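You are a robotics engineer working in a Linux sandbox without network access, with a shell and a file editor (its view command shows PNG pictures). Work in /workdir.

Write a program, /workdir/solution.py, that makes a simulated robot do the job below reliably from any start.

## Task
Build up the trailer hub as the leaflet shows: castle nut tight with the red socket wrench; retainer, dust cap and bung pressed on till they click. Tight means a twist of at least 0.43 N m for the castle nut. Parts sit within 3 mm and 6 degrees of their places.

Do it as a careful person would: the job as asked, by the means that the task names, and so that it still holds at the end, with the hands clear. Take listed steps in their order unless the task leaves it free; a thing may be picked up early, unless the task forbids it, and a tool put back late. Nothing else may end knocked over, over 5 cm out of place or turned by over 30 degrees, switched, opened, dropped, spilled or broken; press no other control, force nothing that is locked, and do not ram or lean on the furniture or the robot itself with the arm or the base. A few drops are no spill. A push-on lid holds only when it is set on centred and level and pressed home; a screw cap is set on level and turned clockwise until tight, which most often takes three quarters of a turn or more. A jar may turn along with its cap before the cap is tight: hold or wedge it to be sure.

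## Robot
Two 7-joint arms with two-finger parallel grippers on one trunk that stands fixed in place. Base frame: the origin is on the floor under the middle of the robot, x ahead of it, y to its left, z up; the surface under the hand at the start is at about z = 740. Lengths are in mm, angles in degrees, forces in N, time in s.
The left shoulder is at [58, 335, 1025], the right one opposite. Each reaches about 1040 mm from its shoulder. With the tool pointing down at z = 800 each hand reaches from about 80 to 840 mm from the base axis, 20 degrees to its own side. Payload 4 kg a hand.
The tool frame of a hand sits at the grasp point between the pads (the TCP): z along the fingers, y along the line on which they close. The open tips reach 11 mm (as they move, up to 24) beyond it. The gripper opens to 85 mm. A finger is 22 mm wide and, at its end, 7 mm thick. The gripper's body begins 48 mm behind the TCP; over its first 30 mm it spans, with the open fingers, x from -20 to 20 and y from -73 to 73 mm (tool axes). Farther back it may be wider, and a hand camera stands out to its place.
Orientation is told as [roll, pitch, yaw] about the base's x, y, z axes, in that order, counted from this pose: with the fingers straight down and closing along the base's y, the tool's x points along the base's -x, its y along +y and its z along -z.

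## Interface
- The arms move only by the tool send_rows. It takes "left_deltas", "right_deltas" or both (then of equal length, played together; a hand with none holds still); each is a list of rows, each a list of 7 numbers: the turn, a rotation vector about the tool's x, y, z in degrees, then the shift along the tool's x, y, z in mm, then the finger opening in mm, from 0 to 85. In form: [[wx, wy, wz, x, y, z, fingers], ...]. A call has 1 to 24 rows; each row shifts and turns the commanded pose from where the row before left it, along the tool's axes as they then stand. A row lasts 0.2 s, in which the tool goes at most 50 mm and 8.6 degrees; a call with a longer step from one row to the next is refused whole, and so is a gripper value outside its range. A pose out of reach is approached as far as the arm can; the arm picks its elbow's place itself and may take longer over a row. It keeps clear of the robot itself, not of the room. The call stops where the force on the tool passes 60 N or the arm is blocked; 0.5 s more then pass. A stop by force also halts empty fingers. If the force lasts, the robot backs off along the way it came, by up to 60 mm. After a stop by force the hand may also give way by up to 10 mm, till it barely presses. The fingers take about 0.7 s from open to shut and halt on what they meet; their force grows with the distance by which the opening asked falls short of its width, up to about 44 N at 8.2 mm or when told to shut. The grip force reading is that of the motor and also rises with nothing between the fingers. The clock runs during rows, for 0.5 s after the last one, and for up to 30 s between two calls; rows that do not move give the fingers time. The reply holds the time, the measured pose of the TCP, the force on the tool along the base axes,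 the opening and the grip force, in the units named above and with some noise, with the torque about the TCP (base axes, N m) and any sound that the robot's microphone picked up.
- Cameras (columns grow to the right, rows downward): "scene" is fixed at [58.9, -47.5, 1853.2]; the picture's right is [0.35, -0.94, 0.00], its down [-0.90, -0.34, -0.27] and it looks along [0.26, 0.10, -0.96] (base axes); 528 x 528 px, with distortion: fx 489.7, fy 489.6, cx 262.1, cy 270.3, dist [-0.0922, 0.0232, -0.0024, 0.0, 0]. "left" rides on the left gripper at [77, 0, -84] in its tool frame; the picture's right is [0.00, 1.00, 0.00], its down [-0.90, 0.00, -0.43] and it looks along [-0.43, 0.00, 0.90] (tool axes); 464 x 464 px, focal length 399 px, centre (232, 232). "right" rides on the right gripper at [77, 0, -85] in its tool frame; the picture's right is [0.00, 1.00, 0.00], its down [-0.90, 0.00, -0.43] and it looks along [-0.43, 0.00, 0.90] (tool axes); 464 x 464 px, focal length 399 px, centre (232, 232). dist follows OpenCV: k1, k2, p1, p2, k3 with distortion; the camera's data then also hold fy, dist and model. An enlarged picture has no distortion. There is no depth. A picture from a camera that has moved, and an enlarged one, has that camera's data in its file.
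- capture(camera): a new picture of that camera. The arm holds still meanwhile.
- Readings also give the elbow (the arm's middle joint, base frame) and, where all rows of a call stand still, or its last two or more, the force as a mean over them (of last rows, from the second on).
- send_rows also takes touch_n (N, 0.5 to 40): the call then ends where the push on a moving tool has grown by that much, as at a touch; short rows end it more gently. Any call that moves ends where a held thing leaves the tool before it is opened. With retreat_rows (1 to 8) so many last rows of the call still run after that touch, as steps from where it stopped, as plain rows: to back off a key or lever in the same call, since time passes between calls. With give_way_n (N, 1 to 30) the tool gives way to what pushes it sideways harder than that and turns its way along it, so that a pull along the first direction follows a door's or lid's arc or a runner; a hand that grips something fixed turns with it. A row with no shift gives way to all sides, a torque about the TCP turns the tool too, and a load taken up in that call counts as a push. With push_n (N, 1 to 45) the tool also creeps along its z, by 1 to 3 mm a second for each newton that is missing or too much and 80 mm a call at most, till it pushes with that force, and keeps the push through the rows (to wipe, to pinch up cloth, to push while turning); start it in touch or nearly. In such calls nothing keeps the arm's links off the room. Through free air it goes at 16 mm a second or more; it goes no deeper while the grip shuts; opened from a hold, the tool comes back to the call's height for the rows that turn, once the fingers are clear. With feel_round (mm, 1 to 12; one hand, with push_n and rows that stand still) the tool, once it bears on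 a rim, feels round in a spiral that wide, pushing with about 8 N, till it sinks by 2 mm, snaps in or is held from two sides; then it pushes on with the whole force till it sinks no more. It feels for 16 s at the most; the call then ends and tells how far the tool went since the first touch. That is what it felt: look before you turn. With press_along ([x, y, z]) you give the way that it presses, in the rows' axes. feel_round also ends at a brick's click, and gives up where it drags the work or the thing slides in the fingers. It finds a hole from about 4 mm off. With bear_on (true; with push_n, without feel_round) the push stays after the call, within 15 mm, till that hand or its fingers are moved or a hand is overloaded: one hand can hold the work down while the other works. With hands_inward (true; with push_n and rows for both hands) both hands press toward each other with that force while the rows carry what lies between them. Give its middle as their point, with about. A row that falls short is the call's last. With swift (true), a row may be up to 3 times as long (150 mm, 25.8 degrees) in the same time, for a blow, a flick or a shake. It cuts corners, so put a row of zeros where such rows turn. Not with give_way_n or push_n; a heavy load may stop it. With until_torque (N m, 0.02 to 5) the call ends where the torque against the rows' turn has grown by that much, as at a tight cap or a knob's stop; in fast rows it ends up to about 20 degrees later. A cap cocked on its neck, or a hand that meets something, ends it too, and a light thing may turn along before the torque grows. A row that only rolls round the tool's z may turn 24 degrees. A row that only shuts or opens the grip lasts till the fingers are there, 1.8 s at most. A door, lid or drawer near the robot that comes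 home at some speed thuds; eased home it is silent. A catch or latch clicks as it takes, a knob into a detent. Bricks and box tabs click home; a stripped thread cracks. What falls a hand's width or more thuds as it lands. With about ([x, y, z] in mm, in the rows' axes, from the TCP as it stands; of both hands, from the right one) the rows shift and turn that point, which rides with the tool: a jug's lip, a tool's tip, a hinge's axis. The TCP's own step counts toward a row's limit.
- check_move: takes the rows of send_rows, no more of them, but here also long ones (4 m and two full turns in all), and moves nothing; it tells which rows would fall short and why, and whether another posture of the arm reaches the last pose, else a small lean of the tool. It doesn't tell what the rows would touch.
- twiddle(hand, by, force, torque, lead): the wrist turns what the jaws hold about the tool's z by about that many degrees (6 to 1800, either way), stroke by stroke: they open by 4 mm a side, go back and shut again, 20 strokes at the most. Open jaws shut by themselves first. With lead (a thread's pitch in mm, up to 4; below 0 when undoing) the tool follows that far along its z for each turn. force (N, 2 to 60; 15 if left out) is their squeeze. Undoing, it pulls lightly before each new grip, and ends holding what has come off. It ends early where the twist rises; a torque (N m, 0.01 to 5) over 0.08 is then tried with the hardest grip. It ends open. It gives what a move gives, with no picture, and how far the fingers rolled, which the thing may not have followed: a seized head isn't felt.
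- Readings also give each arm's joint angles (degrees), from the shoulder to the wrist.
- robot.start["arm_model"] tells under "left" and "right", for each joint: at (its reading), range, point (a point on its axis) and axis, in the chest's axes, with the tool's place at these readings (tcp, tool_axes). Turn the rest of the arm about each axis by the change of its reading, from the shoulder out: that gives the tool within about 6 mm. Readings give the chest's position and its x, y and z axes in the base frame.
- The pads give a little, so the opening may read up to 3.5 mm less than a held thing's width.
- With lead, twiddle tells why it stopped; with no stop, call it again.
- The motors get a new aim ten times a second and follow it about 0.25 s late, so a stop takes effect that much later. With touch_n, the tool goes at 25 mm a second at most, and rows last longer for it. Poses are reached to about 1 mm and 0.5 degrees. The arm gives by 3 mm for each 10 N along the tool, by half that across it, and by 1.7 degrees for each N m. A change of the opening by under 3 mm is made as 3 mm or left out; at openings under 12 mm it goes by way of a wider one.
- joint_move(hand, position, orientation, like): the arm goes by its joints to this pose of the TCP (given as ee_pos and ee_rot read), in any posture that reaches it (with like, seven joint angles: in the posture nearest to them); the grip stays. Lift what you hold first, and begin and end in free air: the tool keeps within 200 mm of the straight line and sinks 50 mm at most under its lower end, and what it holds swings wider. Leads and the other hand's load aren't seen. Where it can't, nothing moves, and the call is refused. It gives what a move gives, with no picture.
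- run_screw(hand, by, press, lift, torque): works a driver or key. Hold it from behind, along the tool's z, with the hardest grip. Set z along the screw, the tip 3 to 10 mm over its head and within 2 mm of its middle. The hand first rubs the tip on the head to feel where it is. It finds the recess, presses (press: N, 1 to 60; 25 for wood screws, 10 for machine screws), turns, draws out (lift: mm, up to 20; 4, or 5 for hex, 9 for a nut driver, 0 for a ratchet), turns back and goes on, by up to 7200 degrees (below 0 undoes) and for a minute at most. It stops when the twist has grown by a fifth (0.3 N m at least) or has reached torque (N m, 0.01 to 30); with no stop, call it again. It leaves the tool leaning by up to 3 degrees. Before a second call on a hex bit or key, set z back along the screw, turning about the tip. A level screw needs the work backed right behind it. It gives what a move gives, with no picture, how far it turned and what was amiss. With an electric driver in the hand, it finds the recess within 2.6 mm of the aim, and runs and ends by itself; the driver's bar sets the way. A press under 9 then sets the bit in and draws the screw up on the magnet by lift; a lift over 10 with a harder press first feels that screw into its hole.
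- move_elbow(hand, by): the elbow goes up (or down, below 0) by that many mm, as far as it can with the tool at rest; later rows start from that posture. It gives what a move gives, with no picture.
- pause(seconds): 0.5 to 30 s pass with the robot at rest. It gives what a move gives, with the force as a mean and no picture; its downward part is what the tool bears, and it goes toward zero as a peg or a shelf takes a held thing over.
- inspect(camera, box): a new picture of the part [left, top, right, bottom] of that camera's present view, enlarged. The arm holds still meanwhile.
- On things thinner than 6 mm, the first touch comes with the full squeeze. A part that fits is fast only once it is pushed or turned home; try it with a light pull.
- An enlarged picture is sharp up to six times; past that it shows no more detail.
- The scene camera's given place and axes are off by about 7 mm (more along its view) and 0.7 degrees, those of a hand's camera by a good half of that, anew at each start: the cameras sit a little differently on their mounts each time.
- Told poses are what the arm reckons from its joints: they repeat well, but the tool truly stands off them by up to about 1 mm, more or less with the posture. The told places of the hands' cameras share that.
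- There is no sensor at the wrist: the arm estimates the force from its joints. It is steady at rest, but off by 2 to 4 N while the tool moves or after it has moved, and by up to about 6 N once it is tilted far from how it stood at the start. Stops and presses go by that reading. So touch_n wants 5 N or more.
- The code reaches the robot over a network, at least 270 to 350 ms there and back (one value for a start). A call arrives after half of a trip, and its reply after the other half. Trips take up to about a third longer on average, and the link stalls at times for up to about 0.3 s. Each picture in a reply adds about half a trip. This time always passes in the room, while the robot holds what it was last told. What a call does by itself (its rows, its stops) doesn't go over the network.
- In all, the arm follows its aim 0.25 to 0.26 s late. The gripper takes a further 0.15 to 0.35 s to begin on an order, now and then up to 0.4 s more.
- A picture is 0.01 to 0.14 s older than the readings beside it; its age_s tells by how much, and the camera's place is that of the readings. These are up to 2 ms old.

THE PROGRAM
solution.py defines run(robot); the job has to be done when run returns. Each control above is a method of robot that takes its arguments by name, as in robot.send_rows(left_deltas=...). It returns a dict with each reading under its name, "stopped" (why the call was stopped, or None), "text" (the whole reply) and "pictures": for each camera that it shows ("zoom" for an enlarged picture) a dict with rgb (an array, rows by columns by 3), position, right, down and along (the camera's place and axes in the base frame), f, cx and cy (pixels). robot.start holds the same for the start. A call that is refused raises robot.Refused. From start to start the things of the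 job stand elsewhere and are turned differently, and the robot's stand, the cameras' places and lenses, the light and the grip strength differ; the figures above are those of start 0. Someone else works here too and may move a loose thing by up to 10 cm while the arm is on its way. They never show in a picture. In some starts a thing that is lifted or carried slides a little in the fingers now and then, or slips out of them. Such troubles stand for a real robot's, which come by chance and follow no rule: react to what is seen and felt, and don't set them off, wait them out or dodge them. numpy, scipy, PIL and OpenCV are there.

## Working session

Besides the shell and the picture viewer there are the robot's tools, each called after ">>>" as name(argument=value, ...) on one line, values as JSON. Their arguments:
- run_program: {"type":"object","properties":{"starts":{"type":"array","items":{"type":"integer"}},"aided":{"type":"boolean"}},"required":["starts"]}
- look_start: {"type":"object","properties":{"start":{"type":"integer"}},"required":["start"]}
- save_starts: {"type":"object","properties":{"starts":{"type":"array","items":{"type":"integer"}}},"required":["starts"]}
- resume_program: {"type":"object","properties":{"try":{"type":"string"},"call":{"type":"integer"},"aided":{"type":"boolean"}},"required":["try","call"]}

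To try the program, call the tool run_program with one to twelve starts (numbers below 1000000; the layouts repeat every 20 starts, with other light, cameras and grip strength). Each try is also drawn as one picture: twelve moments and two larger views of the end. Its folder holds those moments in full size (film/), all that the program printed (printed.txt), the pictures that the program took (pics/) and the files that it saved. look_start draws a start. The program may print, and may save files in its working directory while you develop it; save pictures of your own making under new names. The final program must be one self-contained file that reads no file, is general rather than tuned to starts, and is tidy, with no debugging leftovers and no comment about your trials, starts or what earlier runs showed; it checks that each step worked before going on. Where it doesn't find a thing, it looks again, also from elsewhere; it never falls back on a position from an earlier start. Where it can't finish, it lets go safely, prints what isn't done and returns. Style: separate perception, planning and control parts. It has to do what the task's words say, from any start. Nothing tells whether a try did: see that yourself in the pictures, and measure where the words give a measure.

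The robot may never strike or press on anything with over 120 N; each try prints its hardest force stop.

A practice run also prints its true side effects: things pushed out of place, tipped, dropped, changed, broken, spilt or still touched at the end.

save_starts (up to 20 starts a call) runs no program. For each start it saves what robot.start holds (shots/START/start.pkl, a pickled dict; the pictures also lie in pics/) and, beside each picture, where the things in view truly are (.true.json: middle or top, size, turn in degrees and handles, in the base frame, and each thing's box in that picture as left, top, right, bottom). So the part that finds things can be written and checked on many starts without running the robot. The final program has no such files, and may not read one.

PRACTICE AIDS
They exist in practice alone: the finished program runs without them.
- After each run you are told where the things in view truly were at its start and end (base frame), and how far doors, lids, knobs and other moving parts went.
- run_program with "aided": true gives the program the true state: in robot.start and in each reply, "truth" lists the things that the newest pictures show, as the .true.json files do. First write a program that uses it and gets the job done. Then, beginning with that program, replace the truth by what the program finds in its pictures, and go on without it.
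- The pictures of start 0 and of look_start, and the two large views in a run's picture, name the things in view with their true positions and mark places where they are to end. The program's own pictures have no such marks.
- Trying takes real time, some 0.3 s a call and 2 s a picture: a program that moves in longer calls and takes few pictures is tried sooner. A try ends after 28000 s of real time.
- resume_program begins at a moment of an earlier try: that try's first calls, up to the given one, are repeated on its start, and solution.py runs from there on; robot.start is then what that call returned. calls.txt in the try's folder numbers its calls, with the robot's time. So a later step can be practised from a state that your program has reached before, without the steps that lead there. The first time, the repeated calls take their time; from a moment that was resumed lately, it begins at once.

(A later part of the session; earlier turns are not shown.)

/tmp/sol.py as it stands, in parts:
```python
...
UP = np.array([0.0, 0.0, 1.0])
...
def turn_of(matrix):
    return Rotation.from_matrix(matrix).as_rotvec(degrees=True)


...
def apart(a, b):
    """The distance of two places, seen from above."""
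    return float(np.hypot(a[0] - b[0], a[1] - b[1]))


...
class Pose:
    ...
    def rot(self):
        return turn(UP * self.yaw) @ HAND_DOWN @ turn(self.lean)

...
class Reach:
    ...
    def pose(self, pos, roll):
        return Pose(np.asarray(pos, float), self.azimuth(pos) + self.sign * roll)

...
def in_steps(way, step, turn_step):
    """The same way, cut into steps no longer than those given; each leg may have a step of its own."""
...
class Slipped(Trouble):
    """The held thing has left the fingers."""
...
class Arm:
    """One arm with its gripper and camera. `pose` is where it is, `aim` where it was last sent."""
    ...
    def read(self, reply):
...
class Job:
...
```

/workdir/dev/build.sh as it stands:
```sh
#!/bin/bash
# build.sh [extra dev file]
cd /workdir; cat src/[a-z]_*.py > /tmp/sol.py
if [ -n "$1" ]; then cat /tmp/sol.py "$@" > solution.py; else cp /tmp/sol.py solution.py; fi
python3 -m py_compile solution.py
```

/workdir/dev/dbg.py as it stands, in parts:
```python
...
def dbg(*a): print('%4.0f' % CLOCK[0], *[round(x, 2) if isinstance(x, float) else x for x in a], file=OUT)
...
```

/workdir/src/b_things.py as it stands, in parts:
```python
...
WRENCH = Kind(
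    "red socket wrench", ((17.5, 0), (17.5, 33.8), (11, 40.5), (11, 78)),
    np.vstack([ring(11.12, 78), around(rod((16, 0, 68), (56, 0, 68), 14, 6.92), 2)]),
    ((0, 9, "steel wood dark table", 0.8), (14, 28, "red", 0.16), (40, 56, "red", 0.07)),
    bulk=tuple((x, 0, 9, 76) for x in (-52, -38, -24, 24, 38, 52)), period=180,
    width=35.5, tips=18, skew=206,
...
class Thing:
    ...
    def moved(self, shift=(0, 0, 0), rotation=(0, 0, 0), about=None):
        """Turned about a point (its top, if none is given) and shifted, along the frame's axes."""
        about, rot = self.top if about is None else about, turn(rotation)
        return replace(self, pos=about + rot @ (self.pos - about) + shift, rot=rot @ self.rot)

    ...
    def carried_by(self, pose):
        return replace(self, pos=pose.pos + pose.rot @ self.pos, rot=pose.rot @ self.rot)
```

```bash
cd /workdir; cat > dev/x4.py <<'EOF'
# whole job, with drops at random rows of the carries
RNG = None; CHANCE = 0.5; DROPS = {}; PLAN = [None]
_carry = Job.carry_to; _follow = Arm.follow
def carry_to(job, pose):
    k = job.hold.kind
    PLAN[0] = job if RNG.random() < CHANCE * 0.5 ** DROPS.get(k, 0) and apart(pose.pos, job.arm.pose.pos) > 30 else None
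    try: _carry(job, pose)
    finally: PLAN[0] = None
def follow(arm, way, step=45.0, turn_step=8.0, **options):
    job = PLAN[0]
    if job is None: return _follow(arm, way, step, turn_step, **options)
    PLAN[0] = None; kind = job.hold.kind; DROPS[kind] = DROPS.get(kind, 0) + 1
    poses = in_steps([arm.aim, *way], step, turn_step)
    rows = [(*turn_of(a.rot.T @ b.rot), *((b.pos - a.pos) @ a.rot)) for a, b in zip(poses, poses[1:])]
    n = int(np.clip(len(rows) * RNG.random() ** 0.7, 0, len(rows) - 1)); lead = max(n - 2, 0)
    rows = [[*map(float, r), float(arm.asked_opening if i < lead else min(85, kind.width + 8))] for i, r in enumerate(rows[:n + 3])]
    for i in range(0, len(rows), 24):
        r = arm.robot.send_rows(**{arm.side + '_deltas': rows[i:i + 24]}); arm.read(r)
        if r.get('stopped'): break
    arm.aim = arm.pose
    t = job.hold.carried_by(poses[n]); dbg('DROP', kind.name, 'r', round(apart(t.pos, job.axis)), 'h', round(t.lowest - 740))
    raise Slipped()
Job.carry_to = carry_to; Arm.follow = follow
_main = main
def main(robot):
    global RNG
    seed = int(abs(robot.start['left_ee_pos'][0]) * 10) + int(robot.start['pictures']['left']['rgb'].sum())
    RNG = np.random.default_rng(seed)
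    if FLIP and seed % 2:
        pb = Job.put_back
        def put_back(job):
            h = job.homes[WRENCH]
            if not hasattr(job, 'flipped'): job.flipped = 1; job.homes[WRENCH] = h.moved(rotation=180 * UP); print('FLIPPED')
            pb(job)
        Job.put_back = put_back
    _main(robot)
FLIP = True
EOF
dev/build.sh dev/dbg.py dev/x4.py; rm -rf /tmp/src_v4; cp -r src /tmp/src_v4
```

```text
(no output)
```

>>> run_program(starts=[5,13,19,0,1,3,4,7,8,9,12,10], aided=true)

```text
start 5: the program ran to its end; ended at 2453 s after 1053 calls; force stops 0; side effects: none; picture: runs/043_start5/film.png
truly, at the start (base frame, mm): grease seal middle [305.0, 168.0, 744.0], turned -99.0 degrees; large bearing middle [272.0, 343.0, 747.0], turned 162.0 degrees; hub casting middle [459.0, 186.0, 775.0], turned 55.0 degrees; small bearing middle [350.0, 325.0, 747.0], turned -85.0 degrees; spindle washer middle [320.0, -140.0, 760.0], turned -90.0 degrees; castle nut middle [580.0, 5.0, 747.0], turned 58.0 degrees; nut retainer middle [471.0, -163.0, 746.0], turned 110.0 degrees; dust cap middle [299.0, -274.0, 759.0], turned -4.0 degrees; rubber bung middle [544.0, -67.0, 747.0], turned 47.0 degrees; red socket wrench middle [564.0, -317.0, 779.0], turned -89.0 degrees; trailer hub leaflet middle [744.0, 8.0, 873.0], turned -85.0 degrees
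truly, at the end (base frame, mm): hub casting middle [430.0, 0.0, 825.0], turned 89.0 degrees; small bearing middle [430.0, 0.0, 848.0], turned -136.0 degrees; spindle washer middle [430.0, 0.0, 857.0], turned -118.0 degrees; castle nut middle [430.0, 0.0, 866.0], turned 85.0 degrees; nut retainer middle [471.0, -163.0, 746.0], turned 110.0 degrees; dust cap middle [299.0, -274.0, 759.0], turned -4.0 degrees; rubber bung middle [527.0, -27.0, 747.0], turned 38.0 degrees
Stopped: the red socket wrench can't be grasped. Not done: tighten the castle nut and put the wrench back; fit the nut retainer; fit the dust cap; fit the rubber bung.

start 13: the program ran to its end; ended at 3028 s after 1342 calls; force stops 7, the hardest at 110 N; side effects: none; picture: runs/043_start13/film.png
truly, at the start (base frame, mm): grease seal middle [354.0, -20.0, 744.0], turned -143.0 degrees; large bearing middle [438.0, 411.0, 747.0], turned -18.0 degrees; hub casting middle [572.0, 277.0, 775.0], turned 147.0 degrees; small bearing middle [502.0, 145.0, 747.0], turned -29.0 degrees; spindle washer middle [420.0, -140.0, 760.0], turned -90.0 degrees; castle nut middle [677.0, -172.0, 747.0], turned -158.0 degrees; nut retainer middle [661.0, -234.0, 746.0], turned 21.0 degrees; dust cap middle [662.0, 19.0, 759.0], turned -164.0 degrees; rubber bung middle [554.0, -123.0, 747.0], turned -49.0 degrees; red socket wrench middle [488.0, -362.0, 779.0], turned -89.0 degrees
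truly, at the end (base frame, mm): hub casting middle [530.0, 0.0, 825.0], turned 179.0 degrees; small bearing middle [530.0, 0.0, 848.0], turned -46.0 degrees; spindle washer middle [530.0, 0.0, 857.0], turned -60.0 degrees; castle nut middle [530.0, 0.0, 866.0], turned 75.0 degrees; nut retainer middle [1085.0, -352.0, 747.0], turned 179.0 degrees; dust cap middle [662.0, 19.0, 759.0], turned -164.0 degrees; rubber bung middle [554.0, -123.0, 747.0], turned -49.0 degrees; red socket wrench middle [486.0, -361.0, 779.0], turned -89.0 degrees
FLIPPED
Stopped: the nut retainer keeps falling. Not done: fit the nut retainer; fit the dust cap; fit the rubber bung.

start 19: the program ran to its end; ended at 1374 s after 543 calls; force stops 0; side effects: none; picture: runs/043_start19/film.png
truly, at the start (base frame, mm): grease seal middle [370.0, 252.0, 744.0], turned -58.0 degrees; large bearing middle [483.0, 431.0, 747.0], turned 23.0 degrees; hub casting middle [525.0, 299.0, 775.0], turned -104.0 degrees; small bearing middle [395.0, 360.0, 747.0], turned 115.0 degrees; spindle washer middle [320.0, -40.0, 760.0], turned -90.0 degrees; castle nut middle [288.0, 82.0, 747.0], turned -133.0 degrees; nut retainer middle [465.0, -197.0, 746.0], turned 157.0 degrees; dust cap middle [265.0, -196.0, 759.0], turned -159.0 degrees; rubber bung middle [414.0, -106.0, 747.0], turned 84.0 degrees; red socket wrench middle [562.0, -159.0, 779.0], turned -90.0 degrees; trailer hub leaflet middle [725.0, 41.0, 873.0], turned -88.0 degrees
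truly, at the end (base frame, mm): grease seal middle [430.0, 100.0, 794.0], turned 179.0 degrees; large bearing middle [430.0, 100.0, 806.0], turned 27.0 degrees; hub casting middle [553.0, 346.0, 800.0], turned -162.0 degrees; small bearing middle [395.0, 360.0, 747.0], turned 115.0 degrees; spindle washer middle [320.0, -40.0, 760.0], turned -90.0 degrees; castle nut middle [288.0, 82.0, 747.0], turned -133.0 degrees; nut retainer middle [465.0, -197.0, 746.0], turned 157.0 degrees; dust cap middle [265.0, -196.0, 759.0], turned -159.0 degrees; rubber bung middle [414.0, -106.0, 747.0], turned 84.0 degrees
Stopped: the hub casting can't be grasped. Not done: fit the hub casting; fit the small bearing; fit the spindle washer; fit the castle nut; tighten the castle nut and put the wrench back; fit the nut retainer; fit the dust cap; fit the rubber bung.

start 0: the program ran to its end; ended at 1440 s after 623 calls; force stops 0; side effects: axle wrench is still touched; picture: runs/043_start0/film.png
truly, at the start (base frame, mm): grease seal middle [604.0, 178.0, 744.0], turned 43.0 degrees; large bearing middle [652.0, 421.0, 747.0], turned 26.0 degrees; hub casting middle [384.0, 294.0, 775.0], turned -169.0 degrees; small bearing middle [601.0, 302.0, 747.0], turned -155.0 degrees; spindle washer middle [370.0, 10.0, 760.0], turned -90.0 degrees; castle nut middle [279.0, 25.0, 747.0], turned 102.0 degrees; nut retainer middle [296.0, -225.0, 746.0], turned 55.0 degrees; dust cap middle [341.0, 102.0, 759.0], turned -121.0 degrees; rubber bung middle [514.0, 10.0, 747.0], turned -176.0 degrees; red socket wrench middle [552.0, -115.0, 779.0], turned -115.0 degrees; trailer hub leaflet middle [779.0, 132.0, 873.0], turned -83.0 degrees
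truly, at the end (base frame, mm): hub casting middle [480.0, 150.0, 825.0], turned 180.0 degrees; small bearing middle [480.0, 150.0, 848.0], turned 157.0 degrees; spindle washer middle [480.0, 149.0, 857.0], turned -114.0 degrees; castle nut middle [480.0, 150.0, 866.0], turned 8.0 degrees; dust cap middle [341.0, 102.0, 759.0], turned -121.0 degrees; rubber bung middle [514.0, 10.0, 747.0], turned -176.0 degrees; red socket wrench middle [480.0, 150.0, 939.0], turned -50.0 degrees; trailer hub leaflet middle [782.0, 134.0, 873.0], turned -83.0 degrees
FLIPPED
File "solution.py", line 1791, in put_back
    yaw = arm.reach.nearest_yaw(home.pos, home.yaw - skew_of(self.hold), 360)
  File "solution.py", line 912, in nearest_yaw
    return float(min(self.yaws(place, yaw, period), key=lambda choice: abs(choice - wanted)))
                 ~~~^^^^^^^^^^^^^^^^^^^^^^^^^^^^^^^^^^^^^^^^^^^^^^^^^^^^^^^^^^^^^^^^^^^^^^^^
ValueError: min() iterable argument is empty

start 1: the program ran to its end; ended at 2029 s after 788 calls; force stops 0; side effects: none; picture: runs/043_start1/film.png
truly, at the start (base frame, mm): grease seal middle [427.0, 334.0, 744.0], turned 51.0 degrees; large bearing middle [388.0, 157.0, 747.0], turned 66.0 degrees; hub casting middle [513.0, 179.0, 775.0], turned -5.0 degrees; small bearing middle [632.0, 407.0, 747.0], turned -15.0 degrees; spindle washer middle [470.0, -90.0, 760.0], turned -90.0 degrees; castle nut middle [719.0, 1.0, 747.0], turned 129.0 degrees; nut retainer middle [448.0, -8.0, 746.0], turned 52.0 degrees; dust cap middle [584.0, -230.0, 759.0], turned 29.0 degrees; rubber bung middle [516.0, -372.0, 747.0], turned 126.0 degrees
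truly, at the end (base frame, mm): hub casting middle [580.0, 50.0, 825.0], turned 86.0 degrees; small bearing middle [580.0, 50.0, 849.0], turned -50.0 degrees; spindle washer middle [522.0, -17.0, 767.0], turned -166.0 degrees; castle nut middle [719.0, 1.0, 747.0], turned 129.0 degrees; nut retainer middle [448.0, -8.0, 746.0], turned 52.0 degrees; dust cap middle [584.0, -230.0, 759.0], turned 29.0 degrees; rubber bung middle [516.0, -372.0, 747.0], turned 126.0 degrees; red socket wrench middle [694.0, -319.0, 779.0], turned -114.0 degrees
Stopped: the spindle washer can't be grasped. Not done: fit the spindle washer; fit the castle nut; tighten the castle nut and put the wrench back; fit the nut retainer; fit the dust cap; fit the rubber bung.

start 3: the program ran to its end; ended at 1649 s after 796 calls; force stops 0; side effects: none; picture: runs/043_start3/film.png
truly, at the start (base frame, mm): grease seal middle [371.0, 58.0, 744.0], turned 30.0 degrees; large bearing middle [605.0, 149.0, 747.0], turned -60.0 degrees; hub casting middle [461.0, 200.0, 775.0], turned 21.0 degrees; small bearing middle [483.0, 354.0, 747.0], turned -139.0 degrees; spindle washer middle [420.0, -140.0, 760.0], turned -90.0 degrees; castle nut middle [358.0, -87.0, 747.0], turned 48.0 degrees; nut retainer middle [510.0, -236.0, 746.0], turned 118.0 degrees; dust cap middle [386.0, -253.0, 759.0], turned 164.0 degrees; rubber bung middle [617.0, -194.0, 747.0], turned -100.0 degrees; red socket wrench middle [597.0, -336.0, 779.0], turned -107.0 degrees
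truly, at the end (base frame, mm): hub casting middle [530.0, 0.0, 825.0], turned -3.0 degrees; castle nut middle [530.0, 0.0, 866.0], turned 169.0 degrees; dust cap middle [530.0, 0.0, 875.0], turned -175.0 degrees; rubber bung middle [530.0, 0.0, 897.0], turned -63.0 degrees; red socket wrench middle [597.0, -337.0, 779.0], turned -107.0 degrees
The hub is built up.

start 4: the program ran to its end; ended at 1534 s after 661 calls; force stops 0; side effects: axle seal on the floor; picture: runs/043_start4/film.png
truly, at the start (base frame, mm): grease seal middle [396.0, 99.0, 744.0], turned 150.0 degrees; large bearing middle [388.0, -45.0, 747.0], turned 68.0 degrees; hub casting middle [472.0, 335.0, 775.0], turned 36.0 degrees; small bearing middle [485.0, 169.0, 747.0], turned 5.0 degrees; spindle washer middle [420.0, -140.0, 760.0], turned -90.0 degrees; castle nut middle [371.0, -218.0, 747.0], turned 163.0 degrees; nut retainer middle [573.0, -216.0, 746.0], turned 108.0 degrees; dust cap middle [481.0, -246.0, 759.0], turned -21.0 degrees; rubber bung middle [573.0, -145.0, 747.0], turned 88.0 degrees; red socket wrench middle [537.0, -368.0, 779.0], turned -104.0 degrees
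truly, at the end (base frame, mm): large bearing middle [388.0, -45.0, 747.0], turned 68.0 degrees; hub casting middle [472.0, 335.0, 775.0], turned 36.0 degrees; small bearing middle [485.0, 169.0, 747.0], turned 5.0 degrees; spindle washer middle [420.0, -140.0, 760.0], turned -90.0 degrees; castle nut middle [371.0, -218.0, 747.0], turned 163.0 degrees; nut retainer middle [573.0, -216.0, 746.0], turned 108.0 degrees; dust cap middle [481.0, -246.0, 759.0], turned -21.0 degrees; rubber bung middle [573.0, -145.0, 747.0], turned 88.0 degrees; red socket wrench middle [536.0, -370.0, 779.0], turned -105.0 degrees
Stopped: the grease seal isn't to be seen. Not done: fit the grease seal; fit the large bearing; fit the hub casting; fit the small bearing; fit the spindle washer; fit the castle nut; tighten the castle nut and put the wrench back; fit the nut retainer; fit the dust cap; fit the rubber bung.

start 7: the program ran to its end; ended at 973 s after 464 calls; force stops 1, the hardest at 60 N; side effects: axle wrench is still touched; picture: runs/043_start7/film.png
truly, at the start (base frame, mm): grease seal middle [332.0, -4.0, 744.0], turned -108.0 degrees; large bearing middle [403.0, 82.0, 747.0], turned -60.0 degrees; hub casting middle [538.0, 218.0, 775.0], turned 77.0 degrees; small bearing middle [404.0, 272.0, 747.0], turned 67.0 degrees; spindle washer middle [370.0, -190.0, 760.0], turned -90.0 degrees; castle nut middle [620.0, -114.0, 747.0], turned 34.0 degrees; nut retainer middle [436.0, -322.0, 746.0], turned -72.0 degrees; dust cap middle [374.0, -427.0, 759.0], turned 113.0 degrees; rubber bung middle [307.0, -105.0, 747.0], turned 136.0 degrees; red socket wrench middle [531.0, -262.0, 779.0], turned -124.0 degrees; trailer hub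 leaflet middle [773.0, -162.0, 873.0], turned -86.0 degrees
truly, at the end (base frame, mm): hub casting middle [480.0, -50.0, 825.0], turned 88.0 degrees; small bearing middle [480.0, -50.0, 848.0], turned 43.0 degrees; spindle washer middle [480.0, -51.0, 857.0], turned -90.0 degrees; castle nut middle [480.0, -50.0, 866.0], turned -74.0 degrees; nut retainer middle [436.0, -322.0, 746.0], turned -72.0 degrees; dust cap middle [374.0, -427.0, 759.0], turned 113.0 degrees; rubber bung middle [295.0, -117.0, 747.0], turned 118.0 degrees; red socket wrench middle [480.0, -50.0, 939.0], turned -14.0 degrees; trailer hub leaflet middle [773.0, -162.0, 873.0], turned -86.0 degrees
FLIPPED
File "solution.py", line 1791, in put_back
    yaw = arm.reach.nearest_yaw(home.pos, home.yaw - skew_of(self.hold), 360)
  File "solution.py", line 912, in nearest_yaw
    return float(min(self.yaws(place, yaw, period), key=lambda choice: abs(choice - wanted)))
                 ~~~^^^^^^^^^^^^^^^^^^^^^^^^^^^^^^^^^^^^^^^^^^^^^^^^^^^^^^^^^^^^^^^^^^^^^^^^
ValueError: min() iterable argument is empty

start 8: the program ran to its end; ended at 1928 s after 900 calls; force stops 0; side effects: none; picture: runs/043_start8/film.png
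truly, at the start (base frame, mm): grease seal middle [393.0, 391.0, 744.0], turned 26.0 degrees; large bearing middle [437.0, 79.0, 747.0], turned 171.0 degrees; hub casting middle [613.0, 269.0, 775.0], turned -44.0 degrees; small bearing middle [581.0, 98.0, 747.0], turned 35.0 degrees; spindle washer middle [420.0, -190.0, 760.0], turned -90.0 degrees; castle nut middle [543.0, -192.0, 747.0], turned -25.0 degrees; nut retainer middle [436.0, -291.0, 746.0], turned 5.0 degrees; dust cap middle [673.0, -107.0, 759.0], turned 62.0 degrees; rubber bung middle [550.0, -442.0, 747.0], turned -129.0 degrees; red socket wrench middle [476.0, -413.0, 779.0], turned -83.0 degrees
truly, at the end (base frame, mm): hub casting middle [530.0, -50.0, 825.0], turned -1.0 degrees; small bearing middle [530.0, -50.0, 848.0], turned -91.0 degrees; dust cap middle [530.0, -50.0, 875.0], turned 165.0 degrees; rubber bung middle [530.0, -50.0, 896.0], turned 20.0 degrees; red socket wrench middle [475.0, -412.0, 779.0], turned 97.0 degrees
FLIPPED
The hub is built up.

start 9: the program ran to its end; ended at 2003 s after 942 calls; force stops 0; side effects: none; picture: runs/043_start9/film.png
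truly, at the start (base frame, mm): grease seal middle [554.0, 64.0, 744.0], turned 62.0 degrees; large bearing middle [380.0, 5.0, 747.0], turned 30.0 degrees; hub casting middle [571.0, 206.0, 775.0], turned 38.0 degrees; small bearing middle [372.0, 248.0, 747.0], turned 147.0 degrees; spindle washer middle [420.0, -240.0, 760.0], turned -90.0 degrees; castle nut middle [396.0, -78.0, 747.0], turned -15.0 degrees; nut retainer middle [340.0, -107.0, 746.0], turned -63.0 degrees; dust cap middle [646.0, -177.0, 759.0], turned 90.0 degrees; rubber bung middle [558.0, -237.0, 747.0], turned 178.0 degrees; red socket wrench middle [581.0, -462.0, 779.0], turned -51.0 degrees
truly, at the end (base frame, mm): hub casting middle [530.0, -100.0, 825.0], turned 73.0 degrees; small bearing middle [530.0, -100.0, 847.0], turned 118.0 degrees; dust cap middle [530.0, -100.0, 875.0], turned 4.0 degrees; rubber bung middle [530.0, -100.0, 896.0], turned -107.0 degrees; red socket wrench middle [582.0, -463.0, 779.0], turned 126.0 degrees
FLIPPED
The hub is built up.

start 12: the program ran to its end; ended at 1306 s after 556 calls; force stops 0; side effects: none; picture: runs/043_start12/film.png
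truly, at the start (base frame, mm): grease seal middle [516.0, 313.0, 744.0], turned 94.0 degrees; large bearing middle [345.0, 93.0, 747.0], turned -172.0 degrees; hub casting middle [538.0, 497.0, 775.0], turned 84.0 degrees; small bearing middle [319.0, 322.0, 747.0], turned -125.0 degrees; spindle washer middle [370.0, 10.0, 760.0], turned -90.0 degrees; castle nut middle [470.0, -136.0, 747.0], turned -129.0 degrees; nut retainer middle [442.0, -47.0, 746.0], turned 40.0 degrees; dust cap middle [583.0, 48.0, 759.0], turned 121.0 degrees; rubber bung middle [529.0, -57.0, 747.0], turned -55.0 degrees; red socket wrench middle [503.0, -239.0, 779.0], turned -90.0 degrees
truly, at the end (base frame, mm): hub casting middle [480.0, 150.0, 825.0], turned 90.0 degrees; small bearing middle [480.0, 150.0, 850.0], turned -146.0 degrees; spindle washer middle [430.0, 68.0, 748.0], turned 86.0 degrees; castle nut middle [470.0, -136.0, 747.0], turned -129.0 degrees; nut retainer middle [442.0, -47.0, 746.0], turned 40.0 degrees; dust cap middle [583.0, 48.0, 759.0], turned 121.0 degrees; rubber bung middle [529.0, -57.0, 747.0], turned -55.0 degrees; red socket wrench middle [503.0, -239.0, 779.0], turned -90.0 degrees
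Stopped: the spindle washer isn't to be seen. Not done: fit the spindle washer; fit the castle nut; tighten the castle nut and put the wrench back; fit the nut retainer; fit the dust cap; fit the rubber bung.

start 10: the program ran to its end; ended at 2009 s after 858 calls; force stops 0; side effects: none; picture: runs/043_start10/film.png
truly, at the start (base frame, mm): grease seal middle [572.0, 166.0, 744.0], turned 101.0 degrees; large bearing middle [270.0, 80.0, 747.0], turned 68.0 degrees; hub casting middle [380.0, 277.0, 775.0], turned -78.0 degrees; small bearing middle [283.0, 156.0, 747.0], turned -166.0 degrees; spindle washer middle [320.0, -40.0, 760.0], turned -90.0 degrees; castle nut middle [438.0, -166.0, 747.0], turned 151.0 degrees; nut retainer middle [299.0, -250.0, 746.0], turned -102.0 degrees; dust cap middle [528.0, -9.0, 759.0], turned -69.0 degrees; rubber bung middle [461.0, -98.0, 747.0], turned 83.0 degrees; red socket wrench middle [563.0, -202.0, 779.0], turned -89.0 degrees
truly, at the end (base frame, mm): hub casting middle [430.0, 100.0, 825.0], turned -90.0 degrees; small bearing middle [430.0, 100.0, 848.0], turned -112.0 degrees; spindle washer middle [430.0, 100.0, 857.0], turned -83.0 degrees; castle nut middle [430.0, 100.0, 866.0], turned 115.0 degrees; nut retainer middle [299.0, -250.0, 746.0], turned -102.0 degrees; dust cap middle [528.0, -9.0, 759.0], turned -69.0 degrees; rubber bung middle [461.0, -98.0, 747.0], turned 83.0 degrees
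Stopped: the red socket wrench can't be grasped. Not done: tighten the castle nut and put the wrench back; fit the nut retainer; fit the dust cap; fit the rubber bung.
```

```bash
cd /workdir; for s in 0 1 3 4 5 7 8 9 10 12 13 19; do echo "--- $s"; awk '/DROP|SLIPPED/{ if($2=="DROP"){printf "\n%s %s %s %s %s %s %s | ",$1,$3,$4,$(NF-3),$(NF-2),$(NF-1),$NF; d=1} else if(!d){printf "\n%s natural | ",$1} else d=0} /missed/{printf "x"} /gripped/{printf "g"} /  tip /{printf "T"} /set down/{printf "s"} /lowered/{printf "L(%s) ",$1}' runs/043_start$s/dbg.txt; echo; done
```

```text
--- 0
gL(130) g
204 large bearing r 21 h 168 | g
259 large bearing r 202 h 24 | gsTgsgsTgsgL(523) gL(593) g
646 small bearing r 120 h 49 | gL(681) gL(735) g
787 castle nut r 174 h 59 | gL(831) g
1028 red socket r 153 h 94 | gsTgsgL(1184) L(1338) 
--- 1
xg
142 grease seal r 328 h 22 | gL(186) gL(257) gL(340) gL(404) g
456 spindle washer r 75 h 138 | xxxxxxxxxxxx
--- 3
g
118 grease seal r 87 h 62 | g
163 grease seal r 5 h 167 | g
202 natural | g
241 natural | TgsgL(363) gL(441) xgL(530) g
584 small bearing r 75 h 122 | TgsgL(679) gL(737) gL(801) gL(1049) 
1202 red socket r 301 h 23 | TgsgsgL(1330) gL(1392) g
1444 rubber bung r 61 h 177 | g
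1502 rubber bung r 278 h 21 | TgsTg
1583 natural | gL(1619) 
--- 4
g
117 grease seal r 31 h 167 | xxxxxxxx
--- 5
g
123 grease seal r 31 h 167 | gL(178) gL(253) g
311 hub casting r 134 h 40 | gL(357) gL(425) gL(491) g
541 castle nut r 15 h 165 | xxxgsTgsg
856 natural | g
888 castle nut r 166 h 25 | gL(938) g
1133 red socket r 121 h 134 | gsTgsgL(1299) L(1422) 
1552 red socket r 155 h 35 | xxxxxxxxxxxx
--- 7
g
121 grease seal r 31 h 167 | gL(172) gL(250) gL(326) g
379 small bearing r 266 h 24 | gL(418) gL(480) g
535 castle nut r 83 h 105 | gL(580) gL(793) L(937) 
--- 8
g
122 grease seal r 298 h 22 | gL(174) gL(248) gL(336) g
384 small bearing r 148 h 24 | gL(430) g
492 spindle washer r 81 h 134 | xg
571 spindle washer r 66 h 142 | gL(672) gL(739) g
954 red socket r 267 h 24 | gL(1000) L(1162) sg
1302 nut retainer r 226 h 24 | gL(1346) g
1396 dust cap r 120 h 100 | g
1428 dust cap r 102 h 126 | gsTgsTgsg
1612 dust cap r 165 h 24 | gL(1659) g
1710 rubber bung r 392 h 21 | gsTgsTgsgL(1904) 
--- 9
gL(131) xg
213 large bearing r 138 h 22 | g
250 large bearing r 137 h 31 | gL(300) g
359 hub casting r 308 h 20 | gL(411) 
451 natural | g
505 natural | gL(549) g
606 spindle washer r 81 h 135 | gsgL(705) g
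757 castle nut r 122 h 50 | g
794 castle nut r 120 h 20 | gL(846) gL(1075) L(1217) 
1413 red socket r 302 h 21 | g
1464 red socket r 299 h 24 | gsgL(1552) g
1603 dust cap r 39 h 164 | g
1680 dust cap r 57 h 104 | gsTgsTgsgL(1925) gL(1978) 
--- 10
gL(134) g
197 large bearing r 137 h 23 | gL(241) gL(319) g
373 small bearing r 84 h 134 | gsTgsg
499 small bearing r 115 h 89 | gL(548) gL(610) g
658 castle nut r 156 h 24 | g
696 castle nut r 145 h 20 | gL(742) gL(960) L(1107) L(1140) L(1182) sg
1260 red socket r 320 h 24 | xxxxxxxxxxxx
--- 12
g
124 grease seal r 101 h 38 | gL(166) gL(243) gL(320) gL(381) g
434 spindle washer r 79 h 134 | xxxgxx
--- 13
g
119 grease seal r 87 h 63 | gsgL(217) gL(293) g
353 hub casting r 256 h 25 | gL(402) g
456 small bearing r 74 h 143 | gsTgsg
590 small bearing r 97 h 105 | gL(639) g
698 spindle washer r 114 h 92 | gL(746) g
807 castle nut r 193 h 20 | g
846 castle nut r 41 h 165 | gL(901) gL(1101) L(1254) 
1428 red socket r 252 h 23 | gsg
1528 nut retainer r 104 h 110 | g
1564 nut retainer r 66 h 145 | g
1680 natural | g
1722 nut retainer r 146 h 24 | gsg
1941 natural | gsxgxxgsxg
2886 natural | g
3021 natural | 
--- 19
g
122 grease seal r 98 h 42 | gL(164) gL(244) g
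298 hub casting r 221 h 20 | g
330 hub casting r 99 h 161 | TxTgsTxTgsgsTgsTgsgsTgsTxTxTx
```

```bash
cd /workdir; show(){ echo "--- $1"; awk -v a=$2 -v b=$3 '$1>=a && $1<=b' runs/043_start$1/dbg.txt | grep -v "   fits" | cut -c1-150 | head -${4:-30}; }; show 5 1552 1800 22; show 10 1260 1500 22; show 10 1100 1260 60 | grep -v turned; show 1 456 700 24; show 12 434 900 40
```

```text
--- 5
1552 DROP red socket wrench r 155 h 35
1552   SLIPPED [ 557.4 -163.7  811. ] 44.0
1557   fallen? [ 510.2 -178.4  750. ] 0.97 55 740 e(1.3 1.6 1.8 y-0 t55)
1557   grasp right [ 543.1 -128.7  754.3] roll 115 lean 0.0 aside 0 gap 16
1573   close 0.42 e(1.2 2.2 1.8 y-1 t55) moved [0.1 0.6 0. ]
1582   missed
1589   fallen? [ 515.5 -179.6  750. ] 1.0 55 740 e(1.3 1.5 1.8 y-0 t55)
1589   grasp right [ 543.2 -128.7  754.3] roll 115 lean 0.0 aside 0 gap 16
1605   close 0.53 e(1.1 2.1 1.8 y-1 t55) moved [0.1 0.6 0. ]
1609   missed
1617   fallen? [ 515.1 -179.1  750. ] 0.98 55 740 e(1.2 1.5 1.8 y-1 t55)
1617   fallen? [528.1 -24.2 750. ] 0.26 26 740 e(-0.9 127.1 7.7 y59 t55)
1634   fallen? [ 557.5 -189.5  750. ] 0.86 55 740 e(0.7 1.7 1.8 y-1 t55)
1634   fallen? [528.6 -24.9 750. ] 0.13 14 740 e(-13.1 126.5 7.1 y38 t55)
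1654   fallen? [ 540.1 -143.9  750. ] 0.74 55 740 e(0.7 0.9 1.8 y-1 t55)
1654   fallen? [527.8 -22.  750. ] 0.28 29 740 e(-10.0 106.1 7.6 y36 t55)
1672   fallen? [ 539.6 -201.1  750. ] 0.1 165 740 e(-7.3 -63.2 5.6 y50 t55)
1684   fallen? [ 524.6 -176.5  750. ] 0.87 55 740 e(0.7 3.0 1.8 y-1 t55)
1684   fallen? [527.3 -22.5 750. ] 0.28 12 740 e(-0.7 129.0 6.8 y22 t55)
1698   fallen? [ 541.3 -180.   750. ] 0.95 55 740 e(0.3 0.4 1.8 y-1 t55)
1698   fallen? [527.4 -25.4 750. ] 0.31 10 740 e(-15.7 122.2 6.5 y30 t55)
1726   fallen? [525.1 -27.8 750. ] 0.3 26 740 e(-20.0 145.5 7.7 y48 t55)
--- 10
1260 DROP red socket wrench r 320 h 24
1260   SLIPPED [ 553.8 -147.8  804.8] 43.9
1266   fallen? [ 529.8 -141.3  750. ] 0.99 55 740 e(0.6 2.3 1.8 y0 t55)
1266   grasp right [ 561.8 -172.9  754.3] roll 98 lean 0.0 aside 0 gap 55
1282   close 0.61 e(-0.7 3.1 1.8 y0 t55) moved [-1.4  0.8  0. ]
1287   missed
1294   fallen? [ 529.2 -143.4  750. ] 0.99 55 740 e(0.7 2.4 1.8 y0 t55)
1294   grasp right [ 561.9 -172.8  754.3] roll 98 lean 0.0 aside 0 gap 55
1310   close 0.6 e(-0.4 3.0 1.8 y0 t55) moved [-1.2  0.6  0. ]
1315   missed
1323   fallen? [ 529.5 -143.5  750. ] 1.02 55 740 e(0.8 2.2 1.8 y0 t55)
1333   fallen? [ 572.  -156.4  750. ] 0.81 55 740 e(0.1 2.2 1.8 y0 t55)
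1347   fallen? [ 553.9 -110.7  750. ] 0.94 55 740 e(0.2 1.7 1.8 y0 t55)
1362   fallen? [ 535.  -123.5  750. ] 0.92 55 740 e(0.7 1.3 1.8 y0 t55)
1370   fallen? [ 551.7 -120.9  750. ] 0.94 55 740 e(0.1 2.2 1.8 y0 t55)
1398   fallen? [ 529.2 -142.9  750. ] 1.01 55 740 e(0.7 2.3 1.8 y0 t55)
1398   grasp right [ 561.8 -172.9  754.3] roll 98 lean 0.0 aside 0 gap 55
1415   close 0.63 e(-0.8 2.7 1.8 y0 t55) moved [-1.5  0.4  0. ]
1421   missed
1428   fallen? [ 529.2 -143.4  750. ] 0.98 55 740 e(0.7 2.3 1.8 y0 t55)
1428   grasp right [ 561.8 -172.9  754.3] roll 98 lean 0.0 aside 0 gap 55
1445   close 0.62 e(-0.7 2.7 1.8 y0 t55) moved [-1.4  0.4  0. ]
--- 10
1107   lowered 133.7 [ -0.1  -0.1 -15.3] [-0.2  0.8 -2.3]
1120    stop [431.3 100.5 912.4] [-0.6 -0.8 -3.4] stopped in row 4 (right hand): it sank and bears again, or is held from two sides; the com
1121   felt 133.3 [ -0.3  -0.3 -15.8] [-0.2 -0.5 -3.5]
1129    stop [430.5  98.5 912.5] [ 1.7 -1.2 -2.7] stopped in row 4 (right hand): it sank and bears again, or is held from two sides; the com
1130   felt 133.0 [ -1.3  -2.  -16.1] [ 1.9 -0.6 -2.6]
1131    held [-0.1  0.5 -0.1] 0.92 swung [-0.1  0.5  0.2] 0.93 ang 0.2
1131   hold 0.92 [-0.1  0.5 -0.1] e(-1.9 1.0 0.3 y0 t0)
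1140   lowered 133.5 [ -0.3  -0.3 -15.5] [ 0.4 -0.9 -1.9]
1154    stop [428.8  99.  912.6] [ 0.  -0.8 -2.4] stopped in row 4 (right hand): it sank and bears again, or is held from two sides; the com
1156   felt 133.1 [ -2.4  -1.3 -15.9] [ 0.5 -0.5 -2.6]
1174   felt 133.6 [ -4.4  -1.3 -15.4] [ 1.4 -0.7 -2.3]
1176    held [-0.3 -0.5 -0.8] 0.85 swung [ 0.1 -0.4  0.1] 0.92 ang 1.4
1176   hold 0.85 [-0.3 -0.5 -0.8] e(-1.6 0.7 1.4 y0 t0)
1182   lowered 134.0 [  0.   -0.1 -15. ] [ 1.9  0.1 -3.4]
1192    stop [431.  100.9 911.7] [ 1.6  1.6 -2.6] stopped in row 4 (right hand): it sank and bears again, or is held from two sides; the com
1194   felt 133.4 [ -0.1   0.2 -15.7] [ 1.5  1.2 -2.4]
1213   felt 133.7 [  2.    0.  -15.4] [ 1.6  0.  -2.8]
1214   carry [945, 945, 935, 910, 885, 860, 840, 840, 840, 835, 800, 800, 800, 800]
1219    held [ 1.4 -1.7 -0.1] 0.8 swung [ 1.9 -1.7  0.6] 0.85 ang 1.2
1219   hold 0.8 [ 1.4 -1.7 -0.1] e(0.8 3.4 0.6 y1 t2)
1225   set down 1.2 [ 2.5 -0.5 -2.6]
1233   seen 0.88 over seat -0.8 tilt 0 e(-0.2 1.8 -0.3 y0 t0)
1233   grasp right [ 562.8 -200.3  740. ] roll 129 lean 0.0 aside 0 gap 72
1238   grasp right [ 562.5 -200.5  740. ] roll 130 lean 0.0 aside 0 gap 72
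1245   close 0.98 e(0.4 1.4 0.0 y-0 t0) moved [-0.2 -0.1  0. ]
1257   gripped [ 0.  -0.1  0.1] 34.7 [ 3.3 -1.   0.6]
1258   carry [805, 805, 805, 805, 805, 840, 840, 840, 840, 864, 915, 925, 945, 945]
1260 DROP red socket wrench r 320 h 24
1260   SLIPPED [ 553.8 -147.8  804.8] 43.9
--- 1
 456 DROP spindle washer r 75 h 138
 456   SLIPPED [581.2  49.5 925.4] 40.0
 459   seen 0.56 over seat 6.7 tilt 32 e(60.9 64.0 97.3 t90)
 462   seen 0.5 over seat 7.2 tilt 22 e(61.4 63.9 98.1 t90)
 466   fallen? [550.7  91.1 750. ] 0.6 40 860 e(64.8 64.0 105.3 t90)
 466   fallen? [529.9  52.3 750. ] 0.6 40 860 e(64.6 63.6 105.3 t90)
 466   fallen? [505.7 -18.2 750. ] 0.48 87 740 e(-2.0 0.5 -10.7 t90)
 486   fallen? [629.1  64.3 750. ] 0.62 24 861 e(54.2 62.8 102.3 t90)
 486   fallen? [599.  96. 750.] 0.63 19 860 e(52.0 64.9 100.5 t90)
 486   fallen? [515.6 -18.4 750. ] 0.54 90 740 e(1.4 1.2 -10.6 t90)
 486   fallen? [825.2 325.2 750. ] 0.35 71 740 e(294.4 323.3 -10.8 t90)
 510   fallen? [593.9   0.7 750. ] 0.63 45 860 e(60.2 74.4 105.6 t90)
 510   fallen? [550.7   8.5 750. ] 0.57 18 852 e(56.9 69.0 92.3 t90)
 510   fallen? [506.8 -32.8 750. ] 0.33 90 740 e(1.8 -14.1 -10.6 t90)
 510   grasp left [581.8  56.1 871.1] roll 100 lean 0.0 aside 0 gap 171
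 532   close 0.21 e(67.9 82.2 105.6 t90) moved [7.5 7.8 0. ]
 532   missed
 535   seen 0.57 over seat 8.1 tilt 15 e(55.7 62.7 99.0 t90)
 541   fallen? [530.  48. 750.] 0.6 41 860 e(64.9 64.6 105.3 t90)
 541   fallen? [547.2  88.6 750. ] 0.61 41 860 e(65.0 64.6 105.3 t90)
 541   fallen? [505.9 -18.8 750. ] 0.35 90 740 e(-5.3 0.1 -10.6 t90)
 560   fallen? [625.7  59.1 750. ] 0.51 90 860 e(56.6 57.2 109.4 t90)
 560   fallen? [599.  93. 750.] 0.61 31 852 e(52.8 67.3 95.3 t90)
 560   fallen? [516. -19. 750.] 0.53 0 740 e(4.3 13.2 -25.0 t90)
--- 12
 434     ['heard: thud']
 434 DROP spindle washer r 79 h 134
 434   SLIPPED [480.3 149.9 925.3] 40.0
 437   seen 0.56 over seat 8.0 tilt 28 e(53.1 78.8 117.7 t159)
 440   seen 0.52 over seat 6.0 tilt 29 e(52.3 79.0 115.8 t159)
 444   fallen? [448.3 189.1 750. ] 0.57 44 859 e(56.6 79.7 124.3 t159)
 444   fallen? [429.  67. 750.] 0.93 20 740 e(-1.2 0.5 -0.3 t159)
 444   grasp left [428.8  69.2 745.8] roll 125 lean 0.0 aside 0 gap -6
 464   close 0.99 e(-0.2 -0.5 -0.3 t159) moved [ 0.8 -0.9  0. ]
 467   missed
 474   fallen? [487. 219. 750.] 0.56 38 860 e(52.7 73.9 123.3 t159)
 474   fallen? [443.9 210.8 750. ] 0.59 9 860 e(53.2 75.8 116.9 t159)
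 474   fallen? [430.1  65.4 750. ] 0.97 21 740 e(-0.9 0.5 -0.2 t159)
 474   grasp left [429.2  69.2 745.9] roll 122 lean 0.0 aside 0 gap -6
 498   close 0.98 e(-0.2 -0.5 -0.2 t159) moved [ 0.7 -1.   0. ]
 504   missed
 511   fallen? [486. 221. 750.] 0.55 24 859 e(52.7 75.7 120.0 t159)
 511   fallen? [443.9 209.7 750. ] 0.55 0 860 e(52.3 76.5 114.0 t159)
 511   fallen? [429.2  65.4 750. ] 0.98 20 740 e(-0.9 0.5 -0.3 t159)
 528   fallen? [430.   65.7 750. ] 0.93 20 740 e(-0.2 0.3 -0.6 t159)
 528   fallen? [528.8 229.7 750. ] 0.58 5 860 e(44.0 77.5 115.8 t159)
 528   fallen? [565.2 204.9 750. ] 0.57 6 860 e(46.5 75.3 115.7 t159)
 548   fallen? [428.8  66.1 750. ] 0.81 21 740 e(-0.6 0.1 -0.2 t159)
 548   fallen? [501.2 161.1 750. ] 0.62 0 750 e(59.7 74.5 4.0 t159)
 548   fallen? [471.8 129.1 750. ] 0.65 0 750 e(59.7 74.4 4.0 t159)
 548   grasp left [489.7 142.4 750. ] roll 170 lean 0.0 aside 0 gap -49
 577   missed
 581   seen 0.52 over seat 7.2 tilt 14 e(52.6 78.1 117.1 t159)
 585   fallen? [422.4 153.9 750. ] 0.56 49 860 e(57.1 77.5 125.7 t159)
 585   fallen? [442.4 193.5 750. ] 0.56 49 860 e(57.6 78.7 125.6 t159)
 585   fallen? [428.8  67.1 750. ] 0.96 21 740 e(-1.3 0.4 -0.3 t159)
 604   fallen? [430.2  67.4 750. ] 0.94 21 740 e(-0.8 0.5 -0.4 t159)
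 604   fallen? [490.9 199.4 750. ] 0.55 13 860 e(46.2 79.4 117.9 t159)
 604   fallen? [525. 172. 750.] 0.56 34 858 e(47.4 76.8 121.3 t159)
 625   fallen? [450. 114. 750.] 0.59 19 860 e(48.2 87.8 119.1 t159)
 625   fallen? [492.1 102.8 750. ] 0.66 20 859 e(53.1 87.0 118.1 t159)
 625   grasp left [483.7 154.8 864.3] roll 183 lean 0.0 aside 0 gap 100
 645   close 0.49 e(59.1 79.1 118.1 t159) moved [ 6.1 -7.9  0. ]
 657   gripped [0.3 0.7 2. ] 15.1 [-0.2  1.8  6.3]
 659   missed
```

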